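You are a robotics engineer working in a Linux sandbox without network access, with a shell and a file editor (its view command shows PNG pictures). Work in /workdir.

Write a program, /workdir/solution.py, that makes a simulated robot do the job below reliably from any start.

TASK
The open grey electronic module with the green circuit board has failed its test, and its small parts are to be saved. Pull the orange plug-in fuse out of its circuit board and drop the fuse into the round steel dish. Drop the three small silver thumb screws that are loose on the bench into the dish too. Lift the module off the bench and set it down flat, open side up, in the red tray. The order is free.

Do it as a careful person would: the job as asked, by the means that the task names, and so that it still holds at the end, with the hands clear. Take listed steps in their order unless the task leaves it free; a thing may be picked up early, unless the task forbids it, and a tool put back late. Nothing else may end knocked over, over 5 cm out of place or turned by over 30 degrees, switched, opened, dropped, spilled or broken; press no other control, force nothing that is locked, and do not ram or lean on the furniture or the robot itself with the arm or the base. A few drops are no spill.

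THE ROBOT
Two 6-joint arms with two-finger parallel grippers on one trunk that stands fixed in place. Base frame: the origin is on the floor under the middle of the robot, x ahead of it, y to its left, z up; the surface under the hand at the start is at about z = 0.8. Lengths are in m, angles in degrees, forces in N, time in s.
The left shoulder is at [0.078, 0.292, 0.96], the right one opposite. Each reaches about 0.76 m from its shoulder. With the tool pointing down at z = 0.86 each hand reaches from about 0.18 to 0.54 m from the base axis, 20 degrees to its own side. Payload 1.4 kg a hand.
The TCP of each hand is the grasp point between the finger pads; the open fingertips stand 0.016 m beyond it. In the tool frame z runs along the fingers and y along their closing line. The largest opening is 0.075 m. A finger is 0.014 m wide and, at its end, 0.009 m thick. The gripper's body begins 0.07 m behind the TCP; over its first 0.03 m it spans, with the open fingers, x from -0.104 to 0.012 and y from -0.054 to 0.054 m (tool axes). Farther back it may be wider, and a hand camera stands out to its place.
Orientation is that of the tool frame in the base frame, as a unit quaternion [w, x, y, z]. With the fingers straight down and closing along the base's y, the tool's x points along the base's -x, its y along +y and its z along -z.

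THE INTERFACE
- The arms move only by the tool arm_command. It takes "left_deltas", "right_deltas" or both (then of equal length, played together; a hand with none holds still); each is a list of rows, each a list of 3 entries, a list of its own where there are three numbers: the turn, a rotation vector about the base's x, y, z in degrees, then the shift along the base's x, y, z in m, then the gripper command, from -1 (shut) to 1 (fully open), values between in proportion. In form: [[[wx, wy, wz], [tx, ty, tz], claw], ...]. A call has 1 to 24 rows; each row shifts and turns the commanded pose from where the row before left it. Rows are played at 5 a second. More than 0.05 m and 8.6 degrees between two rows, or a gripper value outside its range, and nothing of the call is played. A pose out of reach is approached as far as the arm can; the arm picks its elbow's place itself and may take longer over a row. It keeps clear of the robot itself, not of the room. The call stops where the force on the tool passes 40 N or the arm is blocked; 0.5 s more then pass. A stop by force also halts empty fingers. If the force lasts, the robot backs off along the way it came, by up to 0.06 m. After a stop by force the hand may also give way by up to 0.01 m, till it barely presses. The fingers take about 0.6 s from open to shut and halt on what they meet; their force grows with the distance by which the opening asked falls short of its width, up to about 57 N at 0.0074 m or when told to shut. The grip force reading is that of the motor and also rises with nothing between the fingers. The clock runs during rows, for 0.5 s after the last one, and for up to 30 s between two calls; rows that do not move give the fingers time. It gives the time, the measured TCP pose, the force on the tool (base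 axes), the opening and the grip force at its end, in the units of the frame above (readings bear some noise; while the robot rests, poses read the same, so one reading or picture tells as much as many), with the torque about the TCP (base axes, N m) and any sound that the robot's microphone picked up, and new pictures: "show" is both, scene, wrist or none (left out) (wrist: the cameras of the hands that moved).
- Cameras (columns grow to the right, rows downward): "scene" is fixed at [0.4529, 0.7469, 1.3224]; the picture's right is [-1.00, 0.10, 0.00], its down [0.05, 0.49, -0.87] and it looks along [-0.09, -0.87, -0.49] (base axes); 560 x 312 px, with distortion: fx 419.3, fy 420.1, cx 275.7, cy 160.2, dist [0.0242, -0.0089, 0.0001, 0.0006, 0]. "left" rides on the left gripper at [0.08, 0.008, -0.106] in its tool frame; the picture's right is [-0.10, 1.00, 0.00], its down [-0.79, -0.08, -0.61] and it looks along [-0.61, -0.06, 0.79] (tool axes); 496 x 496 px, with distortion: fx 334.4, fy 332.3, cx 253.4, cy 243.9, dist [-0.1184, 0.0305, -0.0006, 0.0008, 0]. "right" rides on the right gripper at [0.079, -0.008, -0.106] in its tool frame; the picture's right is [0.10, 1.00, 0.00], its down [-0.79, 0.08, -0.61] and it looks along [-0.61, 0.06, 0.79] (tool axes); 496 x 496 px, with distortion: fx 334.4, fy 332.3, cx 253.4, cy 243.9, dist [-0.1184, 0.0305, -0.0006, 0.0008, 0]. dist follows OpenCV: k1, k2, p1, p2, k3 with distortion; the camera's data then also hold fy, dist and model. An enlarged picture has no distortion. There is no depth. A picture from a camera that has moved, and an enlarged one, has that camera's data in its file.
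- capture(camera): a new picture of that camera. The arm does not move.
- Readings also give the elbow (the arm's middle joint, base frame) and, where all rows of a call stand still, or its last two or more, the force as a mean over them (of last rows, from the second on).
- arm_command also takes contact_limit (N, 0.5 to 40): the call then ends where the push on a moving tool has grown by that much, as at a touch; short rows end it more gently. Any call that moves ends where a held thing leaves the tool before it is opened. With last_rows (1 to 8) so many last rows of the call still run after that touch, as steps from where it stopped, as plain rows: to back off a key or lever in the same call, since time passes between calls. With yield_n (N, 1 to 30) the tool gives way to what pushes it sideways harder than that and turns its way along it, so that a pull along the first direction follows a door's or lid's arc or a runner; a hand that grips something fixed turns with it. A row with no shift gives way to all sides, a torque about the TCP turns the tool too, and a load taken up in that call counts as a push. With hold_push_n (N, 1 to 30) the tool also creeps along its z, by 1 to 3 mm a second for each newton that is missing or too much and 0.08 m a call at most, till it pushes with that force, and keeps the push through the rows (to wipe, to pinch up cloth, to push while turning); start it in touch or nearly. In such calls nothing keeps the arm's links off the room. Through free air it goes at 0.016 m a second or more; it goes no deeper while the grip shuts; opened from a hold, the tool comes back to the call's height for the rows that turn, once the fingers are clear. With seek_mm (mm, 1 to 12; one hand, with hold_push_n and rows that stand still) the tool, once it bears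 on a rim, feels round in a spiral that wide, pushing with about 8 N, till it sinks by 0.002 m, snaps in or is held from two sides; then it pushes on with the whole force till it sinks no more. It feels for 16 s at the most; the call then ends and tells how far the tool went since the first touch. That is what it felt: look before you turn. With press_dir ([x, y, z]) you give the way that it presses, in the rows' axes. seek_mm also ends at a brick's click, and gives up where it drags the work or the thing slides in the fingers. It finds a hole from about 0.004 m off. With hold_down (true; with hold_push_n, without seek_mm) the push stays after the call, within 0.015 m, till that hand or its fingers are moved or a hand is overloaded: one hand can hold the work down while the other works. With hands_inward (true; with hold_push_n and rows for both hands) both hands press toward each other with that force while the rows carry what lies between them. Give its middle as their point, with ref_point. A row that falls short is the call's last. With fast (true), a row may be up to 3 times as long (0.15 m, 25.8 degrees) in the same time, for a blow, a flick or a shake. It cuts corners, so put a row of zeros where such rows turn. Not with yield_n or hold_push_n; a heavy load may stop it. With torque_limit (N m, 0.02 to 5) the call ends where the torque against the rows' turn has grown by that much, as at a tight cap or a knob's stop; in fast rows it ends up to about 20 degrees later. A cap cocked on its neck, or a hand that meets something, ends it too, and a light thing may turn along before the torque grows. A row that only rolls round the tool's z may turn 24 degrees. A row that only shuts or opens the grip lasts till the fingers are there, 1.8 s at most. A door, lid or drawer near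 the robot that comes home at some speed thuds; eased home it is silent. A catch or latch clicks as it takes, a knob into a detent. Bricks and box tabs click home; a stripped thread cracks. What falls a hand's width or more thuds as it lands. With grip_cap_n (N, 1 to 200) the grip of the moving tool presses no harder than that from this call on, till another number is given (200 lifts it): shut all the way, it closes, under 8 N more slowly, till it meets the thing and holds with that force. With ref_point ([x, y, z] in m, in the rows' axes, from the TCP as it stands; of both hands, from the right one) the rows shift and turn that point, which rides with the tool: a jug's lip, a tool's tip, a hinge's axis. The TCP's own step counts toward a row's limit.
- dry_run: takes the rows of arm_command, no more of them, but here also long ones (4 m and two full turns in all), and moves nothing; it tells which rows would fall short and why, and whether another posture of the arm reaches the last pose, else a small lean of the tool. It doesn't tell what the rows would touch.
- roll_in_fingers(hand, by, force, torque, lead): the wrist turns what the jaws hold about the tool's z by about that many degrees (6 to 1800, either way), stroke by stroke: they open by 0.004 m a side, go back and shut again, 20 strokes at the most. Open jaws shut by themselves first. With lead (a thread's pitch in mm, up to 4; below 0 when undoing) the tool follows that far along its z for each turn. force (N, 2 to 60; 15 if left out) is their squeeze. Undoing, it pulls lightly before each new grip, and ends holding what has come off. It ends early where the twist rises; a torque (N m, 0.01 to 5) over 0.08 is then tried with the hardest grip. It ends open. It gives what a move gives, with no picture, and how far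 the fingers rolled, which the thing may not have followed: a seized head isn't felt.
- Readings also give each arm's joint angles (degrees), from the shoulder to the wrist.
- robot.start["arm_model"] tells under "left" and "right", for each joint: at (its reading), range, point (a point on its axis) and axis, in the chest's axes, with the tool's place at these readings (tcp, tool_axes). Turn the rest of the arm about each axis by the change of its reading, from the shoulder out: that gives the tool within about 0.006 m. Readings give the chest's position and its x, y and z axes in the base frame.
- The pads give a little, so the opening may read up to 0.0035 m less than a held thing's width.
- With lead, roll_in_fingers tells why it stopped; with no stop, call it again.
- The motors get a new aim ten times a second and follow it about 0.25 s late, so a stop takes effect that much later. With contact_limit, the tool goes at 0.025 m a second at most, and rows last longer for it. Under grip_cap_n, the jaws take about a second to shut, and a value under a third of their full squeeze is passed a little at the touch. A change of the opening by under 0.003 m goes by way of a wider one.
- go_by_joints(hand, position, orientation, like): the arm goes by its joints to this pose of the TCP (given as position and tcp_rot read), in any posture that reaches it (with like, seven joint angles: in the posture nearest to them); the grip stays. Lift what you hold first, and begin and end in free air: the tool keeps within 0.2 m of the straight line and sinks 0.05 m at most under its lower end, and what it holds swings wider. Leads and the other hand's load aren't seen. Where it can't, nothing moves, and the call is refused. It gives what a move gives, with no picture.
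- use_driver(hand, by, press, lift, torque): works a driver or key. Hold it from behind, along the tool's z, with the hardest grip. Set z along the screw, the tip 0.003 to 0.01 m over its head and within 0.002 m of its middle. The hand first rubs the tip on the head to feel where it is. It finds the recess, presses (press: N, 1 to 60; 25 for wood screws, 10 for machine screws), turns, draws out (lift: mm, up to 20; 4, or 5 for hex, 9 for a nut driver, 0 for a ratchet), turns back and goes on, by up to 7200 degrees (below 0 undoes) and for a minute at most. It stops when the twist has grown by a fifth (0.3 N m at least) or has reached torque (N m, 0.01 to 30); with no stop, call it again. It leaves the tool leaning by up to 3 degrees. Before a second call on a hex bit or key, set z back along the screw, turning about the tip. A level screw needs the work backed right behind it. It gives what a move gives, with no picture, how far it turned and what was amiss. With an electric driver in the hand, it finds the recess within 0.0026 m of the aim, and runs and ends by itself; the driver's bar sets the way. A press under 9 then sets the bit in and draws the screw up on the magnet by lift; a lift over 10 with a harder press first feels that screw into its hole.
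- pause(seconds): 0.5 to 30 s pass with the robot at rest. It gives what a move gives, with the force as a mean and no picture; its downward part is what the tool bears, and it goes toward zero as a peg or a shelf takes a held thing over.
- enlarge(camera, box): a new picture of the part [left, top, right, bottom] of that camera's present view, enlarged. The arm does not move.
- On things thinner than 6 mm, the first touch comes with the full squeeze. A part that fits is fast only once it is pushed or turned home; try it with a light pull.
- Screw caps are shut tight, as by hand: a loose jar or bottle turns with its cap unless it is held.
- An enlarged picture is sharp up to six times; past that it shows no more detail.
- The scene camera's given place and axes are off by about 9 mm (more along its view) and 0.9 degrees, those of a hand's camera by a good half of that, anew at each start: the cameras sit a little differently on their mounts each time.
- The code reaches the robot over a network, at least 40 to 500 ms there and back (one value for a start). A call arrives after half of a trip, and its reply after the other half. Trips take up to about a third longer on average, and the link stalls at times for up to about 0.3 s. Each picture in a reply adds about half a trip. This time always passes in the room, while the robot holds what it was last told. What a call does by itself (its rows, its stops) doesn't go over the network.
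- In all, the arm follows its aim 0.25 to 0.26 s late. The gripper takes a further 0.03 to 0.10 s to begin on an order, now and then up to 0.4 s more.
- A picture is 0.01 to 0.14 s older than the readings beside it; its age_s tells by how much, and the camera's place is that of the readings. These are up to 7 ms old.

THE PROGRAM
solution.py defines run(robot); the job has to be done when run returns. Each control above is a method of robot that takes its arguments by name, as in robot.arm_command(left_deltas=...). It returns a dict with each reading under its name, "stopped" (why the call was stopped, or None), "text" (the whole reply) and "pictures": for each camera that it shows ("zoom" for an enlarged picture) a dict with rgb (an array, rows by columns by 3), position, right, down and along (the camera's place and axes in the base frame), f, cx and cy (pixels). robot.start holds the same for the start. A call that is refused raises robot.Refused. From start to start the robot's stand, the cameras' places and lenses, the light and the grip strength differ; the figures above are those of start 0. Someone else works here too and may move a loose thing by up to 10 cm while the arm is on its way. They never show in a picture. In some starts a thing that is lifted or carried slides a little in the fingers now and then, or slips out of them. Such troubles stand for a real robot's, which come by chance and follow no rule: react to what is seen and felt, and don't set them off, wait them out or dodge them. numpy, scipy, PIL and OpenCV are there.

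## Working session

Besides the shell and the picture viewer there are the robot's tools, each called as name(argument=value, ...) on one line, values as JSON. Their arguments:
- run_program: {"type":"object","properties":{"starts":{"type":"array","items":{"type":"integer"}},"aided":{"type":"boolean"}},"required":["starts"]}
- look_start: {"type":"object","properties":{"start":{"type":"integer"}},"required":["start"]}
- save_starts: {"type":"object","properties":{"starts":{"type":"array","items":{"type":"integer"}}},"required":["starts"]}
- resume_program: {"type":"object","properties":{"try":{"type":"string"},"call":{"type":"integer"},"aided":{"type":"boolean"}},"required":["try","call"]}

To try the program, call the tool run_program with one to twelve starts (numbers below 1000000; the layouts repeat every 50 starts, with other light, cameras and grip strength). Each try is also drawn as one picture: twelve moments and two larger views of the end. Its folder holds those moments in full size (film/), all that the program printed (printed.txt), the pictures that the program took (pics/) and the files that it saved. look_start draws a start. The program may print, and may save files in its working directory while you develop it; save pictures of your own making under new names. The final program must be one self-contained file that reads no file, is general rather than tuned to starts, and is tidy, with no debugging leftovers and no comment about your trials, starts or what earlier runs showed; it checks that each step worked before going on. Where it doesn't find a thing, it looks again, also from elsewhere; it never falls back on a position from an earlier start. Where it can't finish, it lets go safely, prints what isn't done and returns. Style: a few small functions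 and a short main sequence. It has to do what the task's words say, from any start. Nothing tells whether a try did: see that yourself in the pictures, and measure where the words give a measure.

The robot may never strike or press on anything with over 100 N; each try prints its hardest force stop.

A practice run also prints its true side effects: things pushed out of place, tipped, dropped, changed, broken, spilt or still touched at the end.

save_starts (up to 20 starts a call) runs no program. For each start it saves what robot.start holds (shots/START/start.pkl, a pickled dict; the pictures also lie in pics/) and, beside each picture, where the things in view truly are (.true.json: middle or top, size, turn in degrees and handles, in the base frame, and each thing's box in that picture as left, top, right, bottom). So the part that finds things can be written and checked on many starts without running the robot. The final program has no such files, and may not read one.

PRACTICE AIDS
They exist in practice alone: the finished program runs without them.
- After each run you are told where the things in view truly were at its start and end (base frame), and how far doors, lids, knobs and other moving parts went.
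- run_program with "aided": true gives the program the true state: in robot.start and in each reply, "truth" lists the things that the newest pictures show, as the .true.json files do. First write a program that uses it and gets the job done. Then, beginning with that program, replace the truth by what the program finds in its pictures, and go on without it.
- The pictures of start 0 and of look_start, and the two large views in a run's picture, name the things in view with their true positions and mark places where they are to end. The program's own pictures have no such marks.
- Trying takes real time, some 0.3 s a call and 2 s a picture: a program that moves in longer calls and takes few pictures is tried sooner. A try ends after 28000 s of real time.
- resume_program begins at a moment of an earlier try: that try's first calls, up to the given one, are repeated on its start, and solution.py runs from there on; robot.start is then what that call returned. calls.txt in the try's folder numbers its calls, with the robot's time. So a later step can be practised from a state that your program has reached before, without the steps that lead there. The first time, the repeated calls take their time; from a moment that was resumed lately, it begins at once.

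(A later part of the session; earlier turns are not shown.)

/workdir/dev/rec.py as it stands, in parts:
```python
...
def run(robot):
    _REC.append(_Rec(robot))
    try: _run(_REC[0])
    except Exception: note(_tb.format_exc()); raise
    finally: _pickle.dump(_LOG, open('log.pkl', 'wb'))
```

```bash
cd /workdir && sed -i 's/    except Exception: note(_tb.format_exc()); raise/    except Exception as e: note(_tb.format_exc()[-700:]); print("CRASH", repr(e)[:200])/' dev/rec.py; cat > tmp/n.sh <<'E'
#!/bin/sh
# notes without the force columns
sed -E 's/ M=\[[^]]*\]//; s/np\.float64//g; s/array//g' /workdir/runs/$1/notes.txt | grep -v -E 'capture|enlarge' | cut -c1-${2:-170}
E
chmod +x tmp/n.sh; tmp/n.sh 010_start3 | grep -v '^  File\|^    [a-z~^]' | sed -n 1,100p | grep -v -E '^  #([0-9]|[12][0-9]|3[0-3]) '; echo; tmp/n.sh 010_start0 | grep -v '^  File\|^    [a-z~^]' | grep -v -E '^  #([0-9]|[12][0-9]) '
```

```text
== get_bearings
   search right dish [ 0.43  -0.04   0.842] [ 0.482  -0.0549  0.842 ]
   search right dish [ 0.482  -0.0549  0.842 ] [ 0.4832 -0.056   0.842 ]
   search right module [0.44 0.17 0.86] [0.5047 0.1562 0.825 ]
   search right module [0.5047 0.1562 0.86  ] [0.5049 0.1555 0.825 ]
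   module right [0.5175 0.1651 0.8517] [-1.0337  0.3659 -0.7813]
   mount right [ 4.0264  3.7601 -2.2531] 0.06907363178911406
   search right module [0.5175 0.1651 0.8517] [0.5001 0.1548 0.825 ]
   module right [0.5125 0.1645 0.8519] [-0.8824  0.3585 -0.8579]
   level right [-0.316  -0.8805  0.1787] 0.00531274746699939
   search left dish [ 0.4832 -0.056   0.842 ] [ 0.4785 -0.053   0.842 ]
   search left module [0.5125 0.1645 0.8519] [0.4969 0.1733 0.825 ]
   module left [0.5124 0.163  0.8488] [-1.4275  0.0906  0.6661]
   mount left [ 2.7488  2.0704 -8.2259] 0.09866616221071144
   search left module [0.5124 0.163  0.8488] [0.4966 0.1752 0.825 ]
   module left [0.5072 0.165  0.8557] [-1.6284 -0.1345  0.5195]
   level left [-1.3569  0.7069  0.5735] 0.004201753346478543
== save_fuse
   search left module [0.5072 0.165  0.8557] [0.4989 0.1827 0.825 ]
   module left [0.5063 0.1708 0.8602] [-0.0809  0.0099  0.6386]
   search right module [0.5063 0.1708 0.8602] [0.5073 0.1756 0.825 ]
   module right [0.5109 0.1703 0.8595] [-0.0821 -0.0289 -0.5232]
  #34 t=37 R d=[2.0, 2.0, 9.0] p=[481.1, 83.7, 928.0] rv=[41.9, -11.0, -28.8] F=[0.5, -0.5, -2.3] op=0.0 gf=44 
   track right [0.5082 0.1713 0.8571] [-1.4782  1.0096 -1.2338]
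  #36 t=38 R d=[-5.0, 2.0, -42.0] p=[479.4, 87.3, 908.1] rv=[41.6, -12.0, -28.8] F=[-3.7, -2.7, 0.1] op=0.0 gf=43 
  #37 t=39 R d=[-3.0, -2.0, -22.0] p=[476.3, 85.0, 884.3] rv=[39.9, -10.5, -29.4] F=[0.5, -0.2, 2.7] op=0.0 gf=43 
   track right [0.5127 0.1753 0.851 ] [-0.0774  0.0543 -0.4439]
  #39 t=41 R d=[5.0, 4.0, -27.0] p=[483.6, 91.5, 865.9] rv=[41.3, -11.0, -29.1] F=[-5.3, -3.4, 3.2] op=0.0 gf=43 
  #40 t=42 R d=[-2.0, -3.0, -8.0] p=[482.8, 92.3, 865.3] rv=[41.3, -10.9, -29.1] F=[-2.5, -2.8, 5.8] op=0.0 gf=43 
  #41 t=43 R d=[-1.0, -4.0, -8.0] p=[484.3, 90.2, 865.0] rv=[41.3, -10.7, -29.3] F=[-4.9, -3.2, 6.2] op=0.0 gf=44 
  #42 t=44 R d=[-3.0, -1.0, -7.0] p=[483.1, 91.8, 864.8] rv=[41.0, -10.7, -29.3] F=[-6.4, -4.9, 6.5] op=0.0 gf=44 
  #43 t=45 R d=[-1.0, -3.0, -7.0] p=[483.1, 91.7, 864.7] rv=[40.9, -10.5, -29.4] F=[-1.1, -2.3, 9.0] op=0.0 gf=43 
  #44 t=46 R d=[0.0, 0.0, -12.0] p=[488.5, 96.2, 863.8] rv=[42.4, -11.8, -28.9] F=[-3.8, -4.0, 10.7] op=0.0 gf=43 
  #45 t=47 R d=[-15.0, -16.0, -38.0] p=[493.7, 100.2, 862.5] rv=[43.1, -12.1, -28.6] F=[-3.2, -3.9, 14.7] op=0.0 gf=43 
   hold [11.9182 11.5536  4.7721] [([0.496, 0.179, 0.83], -88.0, 0)]
  #46 t=48 L d=[0.0, 0.0, 0.0] p=[415.0, 158.0, 1043.0] rv=[-1.4, -21.3, 1.3] F=[2.6, -0.6, 1.3] op=36.2 gf=0 
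  #47 t=50 L d=[83.0, -27.0, -132.0] p=[493.5, 132.7, 912.2] rv=[-1.4, -12.1, 0.6] F=[-5.5, 1.9, -1.8] op=36.2 gf=0 
  #48 t=51 L d=[4.0, -2.0, -16.0] p=[499.4, 130.7, 898.1] rv=[-1.6, -12.6, 0.8] F=[-8.3, 2.6, -0.9] op=36.2 gf=0 
   track left [0.5121 0.1789 0.8607] [  0.0042   0.0001 -66.5496]
  #50 t=52 L d=[0.0, 0.0, 13.0] p=[497.6, 131.8, 903.9] rv=[-1.4, -12.2, 0.8] F=[-0.6, -0.1, -0.7] op=36.2 gf=0 
  #51 t=55 L d=[-26.0, 39.0, 7.0] p=[472.7, 168.9, 909.0] rv=[-8.5, -8.6, -65.6] F=[-3.7, 0.0, -1.8] op=36.2 gf=0 
  #52 t=56 L d=[-1.0, 2.0, -39.0] p=[472.0, 171.0, 877.1] rv=[-8.4, -11.9, -65.6] F=[6.5, -2.0, 4.3] op=36.2 gf=0 
  #53 t=57 L d=[-0.0, 0.0, -7.0] p=[472.2, 170.7, 876.7] rv=[-8.3, -11.9, -65.6] F=[-4.2, 0.6, 3.2] op=36.4 gf=1 
  #54 t=58 L d=[-0.0, 0.0, -7.0] p=[472.3, 170.7, 876.6] rv=[-8.3, -12.1, -65.5] F=[5.6, -0.7, 8.6] op=36.4 gf=1 
  #55 t=58 L d=[-0.0, 0.0, -7.0] p=[472.3, 170.8, 876.2] rv=[-8.3, -12.1, -65.6] F=[2.2, -1.3, 9.4] op=36.4 gf=0 
  #56 t=59 L d=[-0.0, 0.0, -7.0] p=[471.8, 170.4, 875.6] rv=[-8.0, -12.4, -65.7] F=[2.9, -1.0, 13.6] op=36.4 gf=0 
SETBACK the module is not to be seen
  #58 t=60 L d=[0.0, 0.0, 35.0] p=[466.8, 171.0, 882.7] rv=[-8.5, -10.9, -65.7] F=[-3.9, 0.6, -1.9] op=36.0 gf=0 
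  #59 t=61 L d=[5.0, -1.0, 28.0] p=[474.9, 169.7, 908.6] rv=[-7.9, -12.1, -66.1] F=[-5.7, 1.5, -2.2] op=36.0 gf=0 
  #60 t=64 L d=[-195.0, 175.0, 87.0] p=[286.2, 344.1, 997.8] rv=[-0.1, -16.6, -0.3] F=[3.4, 0.0, 1.2] op=36.0 gf=0 
  #61 t=65 R d=[0.0, 0.0, 47.0] p=[485.2, 91.0, 863.7] rv=[38.8, -11.0, -30.2] F=[2.4, 2.0, 4.3] op=0.0 gf=43 
Traceback (most recent call last):
<run_path>.Setback: the module is not to be seen

During handling of the above exception, another exception occurred:

Traceback (most recent call last):
<run_path>.Setback: the right hand did not get to its place


== get_bearings
   search right dish [ 0.43  -0.04   0.842] [0.391  0.0198 0.842 ]
   search right dish [0.391  0.0198 0.842 ] [0.3918 0.0206 0.842 ]
   search right module [0.44 0.17 0.86] [0.3985 0.2608 0.825 ]
   search right module [0.3985 0.2608 0.86  ] [0.4052 0.264  0.825 ]
   module right [0.4011 0.2311 0.8791] [ 1.8743 -2.3445 -0.9591]
   mount right [-6.4548 -6.7425 11.0496] 0.3968448595449359
   search right module [0.4011 0.2311 0.8791] [0.4111 0.26   0.825 ]
   module right [0.4152 0.2356 0.8715] [ 1.931  -2.4124 -1.1391]
   level right [-0.8686  2.92    0.5173] -0.0032286905097569374
   search left dish [0.3918 0.0206 0.842 ] [0.3675 0.0268 0.842 ]
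   search left module [0.4152 0.2356 0.8715] [0.3756 0.2387 0.825 ]
   module left [0.3918 0.2268 0.8527] [ 0.5291  3.5295 -0.3644]
   mount left [-3.0681 -2.8578  2.9796] 0.15236733458010107
   search left module [0.3918 0.2268 0.8527] [0.3791 0.2334 0.825 ]
   module left [0.3959 0.2226 0.849 ] [ 0.417   3.1659 -0.6407]
   level left [-0.4306 -3.1623 -0.105 ] 0.007668237360754171
== save_fuse
   search left module [0.3959 0.2226 0.849 ] [0.3958 0.2316 0.825 ]
   module left [0.4054 0.2211 0.8606] [-0.2055  0.3264 -0.7606]
   search right module [0.4054 0.2211 0.8606] [0.394  0.2477 0.825 ]
   module right [0.4045 0.2314 0.8602] [-0.1358  0.2374 -0.8752]
  #30 t=32 R d=[0.0, 0.0, 0.0] p=[308.0, 83.9, 1070.5] rv=[16.0, -29.9, 55.1] F=[-1.5, -3.8, -2.4] op=0.2 gf=39 
  #31 t=36 R d=[65.0, 61.0, -135.0] p=[372.4, 148.7, 938.8] rv=[39.8, -14.0, -29.3] F=[-2.6, -4.1, 1.2] op=0.2 gf=39 
  #32 t=37 R d=[0.0, -4.0, -3.0] p=[372.7, 143.7, 930.8] rv=[37.5, -10.4, -29.8] F=[-2.9, -3.7, -0.3] op=0.2 gf=38 
  #33 t=37 R d=[0.0, 1.0, 5.0] p=[372.9, 145.3, 936.6] rv=[37.8, -10.0, -29.2] F=[-6.1, -6.4, -2.4] op=0.2 gf=39 
   track right [0.4042 0.232  0.8718] [-0.0749 -0.1261 -1.4106]
  #35 t=39 R d=[-1.0, 1.0, -30.0] p=[372.9, 147.7, 913.4] rv=[38.4, -10.4, -29.0] F=[0.7, 0.4, 2.7] op=0.2 gf=39 
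  #36 t=39 R d=[-1.0, -2.0, -6.0] p=[370.1, 146.1, 904.6] rv=[38.3, -10.4, -29.3] F=[5.2, 3.5, 1.4] op=0.2 gf=38 
   track right [0.3938 0.2231 0.8837] [ 0.1441 -0.1085 -4.3442]
  #38 t=41 R d=[-13.0, -7.0, -6.0] p=[359.2, 137.4, 887.4] rv=[37.1, -10.0, -29.8] F=[5.5, 4.7, -0.5] op=0.2 gf=38 
  #39 t=42 R d=[-2.0, 1.0, 11.0] p=[356.1, 138.3, 897.2] rv=[38.1, -10.4, -29.4] F=[4.6, 4.3, -1.3] op=0.2 gf=39 
  #40 t=43 R d=[0.0, 0.0, -12.0] p=[356.7, 138.5, 893.7] rv=[38.7, -10.6, -29.3] F=[2.9, 2.6, 1.2] op=0.2 gf=38 
  #41 t=45 R d=[-12.0, -20.0, -35.0] p=[351.7, 131.7, 882.5] rv=[36.5, -10.2, -29.7] F=[-1.2, -2.1, 5.0] op=0.2 gf=38 
   hold [ -4.6708  -7.5646 -15.9978] [([0.388, 0.22, 0.83], -90.0, 0)]
SETBACK the holding hand missed the module's rim
  #42 t=46 L d=[-55.0, 129.0, -33.0] p=[279.9, 344.1, 990.7] rv=[0.8, -10.9, 0.2] F=[4.1, -1.3, 2.7] op=74.9 gf=0 
  #43 t=47 R d=[0.0, 0.0, 36.0] p=[341.0, 116.4, 878.7] rv=[30.2, -7.9, -30.2] F=[0.1, -1.4, -4.1] op=0.2 gf=38 
Traceback (most recent call last):
<run_path>.Setback: the holding hand missed the module's rim

During handling of the above exception, another exception occurred:

Traceback (most recent call last):
<run_path>.Setback: the right hand did not get to its place
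```

```bash
cd /workdir && cat src/a_see.py
```

```text
"""Save the fuse and the thumb screws of a failed module in the dish, and put the module in the red tray."""

import itertools
from typing import NamedTuple

import cv2
import numpy as np
from scipy.ndimage import label, maximum_filter
from scipy.optimize import least_squares
from scipy.signal import fftconvolve
from scipy.spatial.transform import Rotation

UP = np.array([0.0, 0.0, 1.0])
BENCH = 0.8
CLEAR_HEIGHT = BENCH + 0.115
OPENING = 0.075
JOINT_STIFFNESS = np.array([80, 80, 80, 80, 10, 10, 10])

MODULE_HEIGHT, MODULE_WEIGHT = 0.06, 3.5
SIDE_WALL = 0.0885
INSERTS = np.array([[-0.057, -0.082, 0], [-0.057, 0.082, 0], [0.057, 0.082, 0], [0.057, -0.082, 0]])
FUSE_SEAT = np.array([-0.004, -0.04, -0.0255])
DISH_RADIUS, DISH_RIM = 0.0745, BENCH + 0.042
TRAY_HALF, TRAY_RIM, TRAY_FLOOR = np.array([0.1175, 0.135]), BENCH + 0.04, BENCH + 0.003
HEAD_WIDTH, HEAD_STANDING, HEAD_LYING = 0.012, BENCH + 0.0225, BENCH + 0.006


class Pose(NamedTuple):
    pos: np.ndarray
    axes: np.ndarray

    def at(self, *local):
        return self.pos + self.axes @ local

    def local(self, point):
        return (point - self.pos) @ self.axes


def turn(vector):
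    return Rotation.from_rotvec(vector, degrees=True).as_matrix()


def turn_between(a, b):
    return Rotation.from_matrix(b @ a.T).as_rotvec(degrees=True)


def upright(axes):
    """The smallest turn that makes the z of these axes vertical."""
    return Rotation.align_vectors([UP], [axes[:, 2]])[0].as_matrix()


def tool_axes(yaw, lean, roll=0):
    """Fingers pointing down, then swung forward by lean, heading toward yaw."""
    return turn([0, 0, yaw]) @ turn([0, -lean, 0]) @ np.diag([-1.0, 1.0, -1.0]) @ turn([0, 0, roll])


def heading(vector):
    return np.degrees(np.arctan2(vector[1], vector[0]))


def unit(vector):
    return vector / np.linalg.norm(vector)


def flat_gap(a, b):
    return np.linalg.norm((a - b)[..., :2], axis=-1)


def camera_pose(picture):
    return Pose(np.array(picture["position"]), np.array([picture[name] for name in ("right", "down", "along")]).T)


class View:
    """A white-balanced picture with its camera's lens and pose."""

    def __init__(self, picture, pose=None):
        self.pos, self.axes = pose or camera_pose(picture)
        self.focal = np.array([picture["f"], picture.get("fy", picture["f"])])
        self.middle = np.array([picture["cx"], picture["cy"]])
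        self.dist = np.array(picture.get("dist", np.zeros(5)), float)
        rgb = picture["rgb"].astype(np.float32)
        level = rgb.mean(2, keepdims=True)
        plain = (level[..., 0] > 50) & (level[..., 0] < 220) & (np.ptp(rgb, axis=2) < 0.3 * level[..., 0])
        self.rgb = rgb / np.median((rgb / (level + 1))[plain], 0) if plain.any() else rgb
        self.grey = self.rgb.mean(2)
        self.red, self.green, self.blue = cv2.split(cv2.GaussianBlur(self.rgb, (0, 0), 0.8) + 8)
        self.tint = np.log((self.green + self.blue) / (2 * self.red))

    def project(self, points):
        local = (np.asarray(points) - self.pos) @ self.axes
        x, y = np.moveaxis(local[..., :2] / np.maximum(local[..., 2:], 1e-3), -1, 0)
        k1, k2, p1, p2, k3 = self.dist
        r2 = np.minimum(x * x + y * y, 2.0)
        gain = 1 + r2 * (k1 + r2 * (k2 + r2 * k3))
        bent = [x * gain + 2 * p1 * x * y + p2 * (r2 + 2 * x * x), y * gain + 2 * p2 * x * y + p1 * (r2 + 2 * y * y)]
        return np.stack(bent, -1) * self.focal + self.middle

    def rays(self, pixels):
        bent = (np.asarray(pixels, float) - self.middle) / self.focal
        straight = cv2.undistortPoints(bent.reshape(-1, 1, 2), np.eye(3), self.dist)[:, 0]
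        rays = np.c_[straight, np.ones(len(straight))] @ self.axes.T
        return rays / np.linalg.norm(rays, axis=1, keepdims=True)

    def at_height(self, pixels, z):
        rays = self.rays(pixels)
        return self.pos + rays * (z - self.pos[2]) / np.minimum(rays[:, 2:], -1e-3)

    def shows(self, pixels, margin=0):
        return np.all((pixels >= margin) & (pixels < np.array(self.grey.shape[::-1]) - margin), axis=-1)

    def flatten(self, image, centre, half, step, axes=np.eye(3)):
        """Resample an image on a square grid in a plane; gives the samples, their points and their pixels."""
        ticks = step * np.arange(-round(half / step), round(half / step) + 1)
        points = centre + ticks[:, None, None] * axes[:, 0] + ticks[None, :, None] * axes[:, 1]
        pixels = self.project(points).astype(np.float32)
        return cv2.remap(image, pixels, None, cv2.INTER_LINEAR, borderMode=cv2.BORDER_REPLICATE), points, pixels

    def blobs(self, mask, z):
        """Patches of a mask that lie on the work area at height z, largest first: (place, width, pixels)."""
        count, labels, stats, centres = cv2.connectedComponentsWithStats(mask.astype(np.uint8))
        found = []
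        for index, place in enumerate(self.at_height(centres[1:], z) if count > 1 else [], 1):
            area = stats[index, cv2.CC_STAT_AREA]
            if area >= 12 and 0.15 < place[0] < 0.9 and -0.5 < place[1] < 0.45:
                width = np.sqrt(4 * area / np.pi) * np.linalg.norm(place - self.pos) / self.focal[0]
                found.append((place, width, np.argwhere(labels == index)[:, ::-1]))
        return sorted(found, key=lambda blob: -blob[1])


def radii(half, step):
    count = round(half / step)
    return np.hypot(*np.mgrid[-count:count + 1, -count:count + 1]) * step


def find_board(view):
    """Roughly the middle of the green circuit board, or None."""
    green = (view.green > 1.3 * view.red) & (view.green > 1.1 * view.blue)
    boards = [place for place, width, _ in view.blobs(green, BENCH + 0.025) if width > 0.04]
    return boards[0] if boards else None


def insert_pixels(view, near):
    """Dark holes in light bosses around a place: the inserts in the corners of the module's rim."""
    step = 0.0005
    flat, _, pixels = view.flatten(view.grey, near, 0.16, step)
    radius = radii(0.004, step)
    pattern = cv2.GaussianBlur(np.clip((radius - 0.0016) / 0.0008, 0, 1).astype(np.float32), (0, 0), 1.0)
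    score = np.pad(cv2.matchTemplate(flat, pattern, cv2.TM_CCOEFF_NORMED), len(pattern) // 2)
    ring = (radius > 0.003) & (radius < 0.0042)
    boss = cv2.filter2D(flat, -1, ring / ring.sum())
    good = (score == maximum_filter(score, 15)) & (score > 0.7) & (boss > 70) & (cv2.blur(flat, (3, 3)) < 0.8 * boss)
    return pixels[good][np.argsort(-score[good])[:10]]


def fit_module(view, pixels, inserts, guess, tilt):
    def pose(x):
        return Pose(guess.pos + x[:3] / 1000, turn(x[3:]) @ guess.axes)

    def errors(x):
        pos, axes = pose(x)
        misses = (view.project(pos + inserts @ axes.T) - pixels) / view.focal / 0.0012
        return np.r_[misses.ravel(), x / [50, 50, 15, tilt, tilt, 15]]

    fit = least_squares(errors, np.zeros(6), method="lm")
    return pose(fit.x), 2 * fit.cost


def find_module(view, near, within, least=2, tilt=5.0):
    """The pose of the middle of the module's rim, from at least so many inserts, or None."""
    pixels = insert_pixels(view, near)
    points = view.at_height(pixels, near[2]) if len(pixels) else []
    fits = []
    for (a, b), (i, j) in itertools.product(itertools.permutations(points, 2), ((0, 1), (1, 2), (0, 2), (1, 3))):
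        seen, model = b - a, INSERTS[j] - INSERTS[i]
        axes = turn([0, 0, heading(seen) - heading(model)])
        pos = (a + b) / 2 - axes @ (INSERTS[i] + INSERTS[j]) / 2
        gaps = np.linalg.norm((pos + INSERTS @ axes.T)[:, None] - points, axis=2)
        which = gaps.min(1) < 0.02 + 0.002 * tilt
        if abs(np.linalg.norm(seen) / np.linalg.norm(model) - 1) < 0.2 and which.sum() >= least:
            pose, cost = fit_module(view, pixels[gaps.argmin(1)[which]], INSERTS[which], Pose(pos, axes), tilt)
            if cost < 20 and flat_gap(pose.pos, near) < within:
                fits.append((-which.sum(), cost, Pose(pose.pos, pose.axes @ turn([0, 0, 180 * (axes[0, 0] < 0)]))))
    return min(fits, key=lambda fit: fit[:2])[2] if fits else None


def find_fuse(view, z):
    """The middle of the fuse's orange body, taken to be at height z, or None."""
    orange = (view.red > 1.1 * view.green) & (view.red < 1.7 * view.green) & (view.green > 1.6 * view.blue)
    fuses = [place for place, width, _ in view.blobs(orange, z) if 0.01 < width < 0.04]
    return fuses[0] if fuses else None


def find_dish(view):
    """The middle of the dish's rim: the grey place that most edges curve around at its radius, or None."""
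    step = 0.002
    ahead = view.at_height([[view.middle[0], 0.4 * view.middle[1]]], DISH_RIM)[0]
    flat, points, pixels = view.flatten(np.dstack([np.log(view.grey + 20), view.tint]), ahead, 0.28, step)
    usable = view.shows(pixels, 2) & (flat_gap(points, view.pos) < 2.4 * (view.pos[2] - DISH_RIM))
    slope = np.stack(np.gradient(cv2.GaussianBlur(flat[..., 0], (0, 0), 0.6)), -1) @ [1, 1j]
    edges = usable * abs(slope) ** 2 / (abs(slope) ** 2 + 0.02 ** 2)
    spokes = np.moveaxis(np.mgrid[-44:45, -44:45], 0, -1) @ [step, step * 1j]
    disc = abs(spokes) < 0.8 * DISH_RADIUS
    grey = fftconvolve(usable & (abs(flat[..., 1]) < 0.07), disc / disc.sum(), "same") > 0.6
    fits = []
    for radius in DISH_RADIUS * np.linspace(0.9, 1.08, 7):
        ring = np.exp(-((abs(spokes) - radius) / 0.0016) ** 2)
        waves = [fftconvolve(edges * np.exp(k * np.angle(slope)), ring * np.exp(-k * np.angle(spokes)), "same") for k in (2j, 4j)]
        score = grey * np.mean(waves, 0).real / ring.sum()
        fits.append((score.max(), radius, points.reshape(-1, 3)[score.argmax()]))
    score, radius, place = max(fits, key=lambda fit: fit[0])
    find_dish.score = score, radius, place
    return place if score > 0.4 else None


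def find_tray(view):
    """The pose of the middle of the tray's floor, from its two sides that face the camera, or None."""
    red = (view.red > 1.6 * view.green) & (view.red > 1.6 * view.blue) & (view.green < 1.35 * view.blue)
    patches = view.blobs(cv2.morphologyEx(red.astype(np.uint8), cv2.MORPH_OPEN, np.ones((2, 2))), TRAY_RIM)
    if not patches or patches[0][1] < 0.08:
        return None
    pixels = np.vstack([patch[2] for patch in patches if flat_gap(patch[0], patches[0][0]) < 0.25])
    outline = cv2.convexHull(pixels.astype(np.int32))[:, 0]
    angles = np.radians(np.arange(-45, 45, 0.5) + 90 * np.arange(4)[:, None])
    normals = np.stack([np.cos(angles), np.sin(angles)], -1)
    extents = np.min([(normals @ view.at_height(outline, z)[:, :2].T).max(-1) for z in (BENCH, TRAY_RIM)], 0)
    best = extents.sum(0).argmin()
    axes, high, low = turn([0, 0, np.degrees(angles[0, best])]), extents[:2, best], -extents[2:, best]
    find_tray.size = high - low
    if not view.shows(outline, 2).all() or np.any(abs((high - low) / (2 * TRAY_HALF) - 0.95) > 0.15):
        return None
    middle = np.where((view.pos @ axes)[:2] < (high + low) / 2, low + TRAY_HALF, high - TRAY_HALF)
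    return Pose(axes @ np.r_[middle, TRAY_FLOOR], axes)


def find_screws(view):
    """Roughly where the screws' heads are: small bluish spots amid plain grey."""
    screws = []
    for place, width, pixels in view.blobs(view.tint > 0.075, HEAD_STANDING):
        if 0.007 < width < 0.02 and np.ptp(pixels, axis=0).max() ** 2 < 2.5 * len(pixels):
            around = abs(radii(0.018, 0.001) - 0.015) < 0.003
            tint, grey = (view.flatten(image, place, 0.018, 0.001, facing(view, place))[0][around] for image in (view.tint, view.grey))
            if np.mean(abs(tint) < 0.06) > 0.7 and np.median(grey) > 45:
                screws.append(place)
    return screws


def facing(view, point):
    """Axes of a plane square to the line of sight, the second one level."""
    ray = unit(point - view.pos)
    side = unit(np.cross(ray, UP))
    return np.c_[np.cross(side, ray), side, ray]


def measure_screw(view, near):
    """From a close picture: the middle of a screw's head, ranged by its width, and the way its shank points."""
    step = 0.0002
    flat, points, _ = view.flatten(np.dstack([view.tint, view.grey]), near, 0.03, step, facing(view, near))
    radius = radii(0.03, step)
    inside, around = (np.median(flat[zone], 0) for zone in (radius < 0.004, abs(radius - 0.012) < 0.002))
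    head = cv2.morphologyEx((flat[..., 0] > (inside[0] + around[0]) / 2).astype(np.uint8), cv2.MORPH_CLOSE, np.ones((11, 11)))
    head = part_at_middle(cv2.morphologyEx(head, cv2.MORPH_OPEN, cv2.getStructuringElement(cv2.MORPH_ELLIPSE, (29, 29))))
    if inside[0] - around[0] < 0.05 or not head.any():
        return None
    middle = points[head].mean(0)
    whole = points[part_at_middle(cv2.dilate(head.astype(np.uint8), np.ones((9, 9))) | (flat[..., 1] < 0.72 * around[1]))]
    end = whole[np.linalg.norm(whole - middle, axis=1).argmax()]
    along = unit(end - middle)
    width = np.sum(abs((points[head] - middle) @ along) < 0.002) * step ** 2 / 0.004
    middle = view.pos + (middle - view.pos) * HEAD_WIDTH / width
    note('   screw', middle, 'w', round(width * 1000, 2), 'len', np.linalg.norm(end - points[head].mean(0)).round(4))
    return middle, view.at_height([view.project(end)], middle[2] - 0.0045)[0] - middle


def part_at_middle(mask):
    labels = label(mask)[0]
    return (labels == labels[len(labels) // 2, len(labels) // 2]) & (labels > 0)


def find_fingertip(image, guess):
    """The top of the dark finger that rises from below toward the guessed pixel."""
    left, top = np.round(guess).astype(int) - 28
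    window = cv2.GaussianBlur(image, (0, 0), 0.6)[top:top + 68, left:left + 57]
    dark = window < np.percentile(window[-10:], 12) * 1.25 + 14
    labels = label(cv2.morphologyEx(dark.astype(np.uint8), cv2.MORPH_OPEN, np.ones((2, 2))))[0]
    rows, cols = np.nonzero(labels == np.bincount(labels[-1], labels[-1] > 0).argmax())
    return np.array([cols[rows <= rows.min() + 1].mean() + left, rows.min() - 1.0 + top])
```

```bash
cd /workdir && cat src/b_hand.py
```

```text
class Setback(Exception):
    """A step did not work out and has to be begun afresh."""


def require(condition, trouble):
    if not condition:
        raise Setback(trouble)


def found(thing, name):
    require(thing is not None, f"{name} is not to be seen")
    return thing


class Hand:
    """One arm with its gripper and camera. Poses are the readings, put right by what the camera has shown."""

    def __init__(self, robot, side, readings):
        self.robot, self.side, self.readings = robot, side, readings
        self.model = robot.start["arm_model"][side]
        self.shoulder = np.array(self.model["point"][0])
        self.twist, self.rise, self.mount = np.eye(3), 0.0, np.zeros(3)
        self.claw, self.taken_at, self.levelled = 1.0, None, False
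        self.first_view, self.first_pose = View(robot.start["pictures"][side]), self.pose
        self.brightest = self.first_view.rgb.max(2)

    def read(self, name):
        return np.array(self.readings[f"{self.side}_{name}"])

    def frames(self):
        """The tool's axes as read, and as they would be without the last joint's roll."""
        axes = Rotation.from_quat(self.read("tcp_rot"), scalar_first=True).as_matrix()
        return axes, axes @ turn([0, 0, self.read("joint angles")[-1]])

    @property
    def pose(self):
        axes, unrolled = self.frames()
        return Pose(self.read("position") + UP * self.rise, unrolled @ self.twist @ unrolled.T @ axes)

    def view(self, picture):
        given, (pos, axes) = camera_pose(picture), self.pose
        fix = axes @ self.frames()[0].T
        return View(picture, Pose(pos + fix @ (given.pos - self.read("position")) + axes @ self.mount, fix @ given.axes))

    def look(self):
        view = self.view(self.robot.capture(camera=self.side)["pictures"][self.side])
        if not self.levelled:
            self.brightest = np.maximum(self.brightest, view.rgb.max(2))
        return view

    def zoom(self, view, point, half):
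        """An enlarged picture of what the present view shows within half of a point."""
        pixel, span = view.project(point), half * view.focal / np.linalg.norm(point - view.pos)
        require(view.shows(pixel), "the thing to look at is out of view")
        box = np.clip([pixel - span, pixel + span], 0, np.array(view.grey.shape[::-1]) - 1)
        return self.view(self.robot.enlarge(camera=self.side, box=box.round().astype(int).ravel().tolist())["pictures"]["zoom"])

    def find_mount(self):
        """The open fingertips, dark in every picture so far, tell where the camera really sits."""
        view = self.first_view
        tips = np.array([self.first_pose.at(0.0045, way * (OPENING / 2 + 0.0016), 0.016) for way in (-1, 1)])
        rays = view.rays([find_fingertip(self.brightest, guess) for guess in view.project(tips)])
        across = np.eye(3) - rays[:, :, None] * rays[:, None, :]
        pos = np.linalg.solve(across.sum(0), np.einsum("kij,kj->i", across, tips))
        sound = np.linalg.norm(across[0] @ (tips[0] - pos)) < 0.001 and np.linalg.norm(pos - view.pos) < 0.025
        note('   mount', self.side, (pos - view.pos) @ self.first_pose.axes * 1000, np.linalg.norm(across[0] @ (tips[0] - pos)) * 1000)
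        if sound:
            self.mount = (pos - view.pos) @ self.first_pose.axes
        return sound

    def level(self, module):
        """The module, flat on the bench, tells how the hand's tilt and height differ from the readings."""
        fix, pos, unrolled = upright(module.axes), self.pose.pos, self.frames()[1]
        self.twist = unrolled.T @ fix @ unrolled @ self.twist
        self.rise += BENCH + MODULE_HEIGHT - (pos + fix @ (module.pos - pos))[2]
        self.levelled = True
        note('   level', self.side, turn_between(np.eye(3), self.twist), self.rise)

    def step(self, shift=np.zeros(3), spin=np.zeros(3), pace=0.03):
        count = int(np.clip(np.ceil(max(np.linalg.norm(shift) / pace, np.linalg.norm(spin) / 7)), 1, 24))
        rows = [[(spin / count).tolist(), (shift / count).tolist(), self.claw]] * count
        reply = self.robot.arm_command(**{f"{self.side}_deltas": rows})
        self.readings.update(reply)
        require(not reply["stopped"], f"the {self.side} arm was stopped: {reply['stopped']}")

    def move(self, pos, axes=None, within=0.012, pace=0.03):
        """Go to a pose, and make up for what the soft joints leave, but never by so much as to shove."""
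        axes = self.pose.axes if axes is None else axes
        made_up = np.zeros(3)
        for _ in range(5):
            self.step(pos - self.pose.pos, turn_between(self.pose.axes, axes), pace)
            made_up += pos - self.pose.pos
            if np.linalg.norm(pos - self.pose.pos) < within or np.linalg.norm(made_up) > 0.035:
                break
        require(np.linalg.norm(pos - self.pose.pos) < within + 0.015, f"the {self.side} hand did not get to its place")

    def travel(self, pos, axes, within=0.012, pace=0.03):
        """Go to a pose by a way that leads over the things on the bench."""
        if flat_gap(pos, self.pose.pos) > 0.025:
            self.lift_clear(pace)
            if pos[2] < CLEAR_HEIGHT:
                self.move(np.r_[pos[:2], CLEAR_HEIGHT], axes, pace=pace)
        self.move(pos, axes, within, pace)

    def lift_clear(self, pace=0.03):
        if self.pose.pos[2] < CLEAR_HEIGHT - 0.012:
            self.move(np.r_[self.pose.pos[:2], CLEAR_HEIGHT], pace=pace)

    def park(self):
        self.travel(np.array([0.28, 1.15 * self.shoulder[1], 1.0]), tool_axes(0, 15), within=0.03)

    def bearing(self, point):
        return heading(point - self.shoulder)

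    def lean_for(self, point):
        """How far the fingers have to swing forward to work at a point."""
        return np.interp(flat_gap(point, self.shoulder), [0.465, 0.655], [12, 54])

    def survey(self, point, yaw=None):
        """Look from high up, with a point in the part of the picture that the fingers leave free."""
        yaw = self.bearing(point) if yaw is None else yaw
        lean = np.interp(flat_gap(point, self.shoulder), [0.35, 0.78], [14, 38])
        axes, height = tool_axes(yaw, lean), 1.0 + 0.0022 * lean
        camera = axes @ self.first_pose.local(self.first_view.pos)
        ahead = (height + camera[2] - point[2]) * np.tan(np.radians([lean + 2, lean + 29])).mean()
        pos = point - camera - turn([0, 0, yaw]) @ [ahead, 0, 0]
        self.travel(np.r_[pos[:2], height], axes, within=0.03)
        return self.look()

    def open(self, width):
        self.claw, self.taken_at = 2 * width / OPENING - 1, None
        self.step()

    def take(self, least, most, name):
        self.claw, self.taken_at = -1.0, self.pose
        self.step()
        require(least < self.read("opening") < most, f"the fingers did not shut on {name}")

    def holds(self):
        return self.taken_at is not None and self.read("opening") > 0.0012

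    def chain(self, angles):
        """How the tool is turned and shifted from the model's at these joint angles, and each joint's line."""
        rot, off, lines = np.eye(3), np.zeros(3), []
        for at, point, axis, angle in zip(self.model["at"], np.array(self.model["point"]), np.array(self.model["axis"]), angles):
            lines.append((rot @ point + off, rot @ axis))
            spin = turn(axis * (angle - at))
            off, rot = off + rot @ (point - spin @ point), rot @ spin
        return rot @ self.model["tcp"] + off, rot, lines

    def strain(self, force, lever=np.zeros(3)):
        """The shift and turn to command so that the soft joints exert a force without the tool wandering."""
        angles = self.read("joint angles")
        tcp, rot, lines = self.chain(angles)
        torques = np.array([np.cross(axis, tcp + lever - point) @ force for point, axis in lines])
        bent_tcp, bent_rot, _ = self.chain(angles + np.degrees(torques / JOINT_STIFFNESS))
        return bent_tcp - tcp, turn_between(rot, bent_rot)
```

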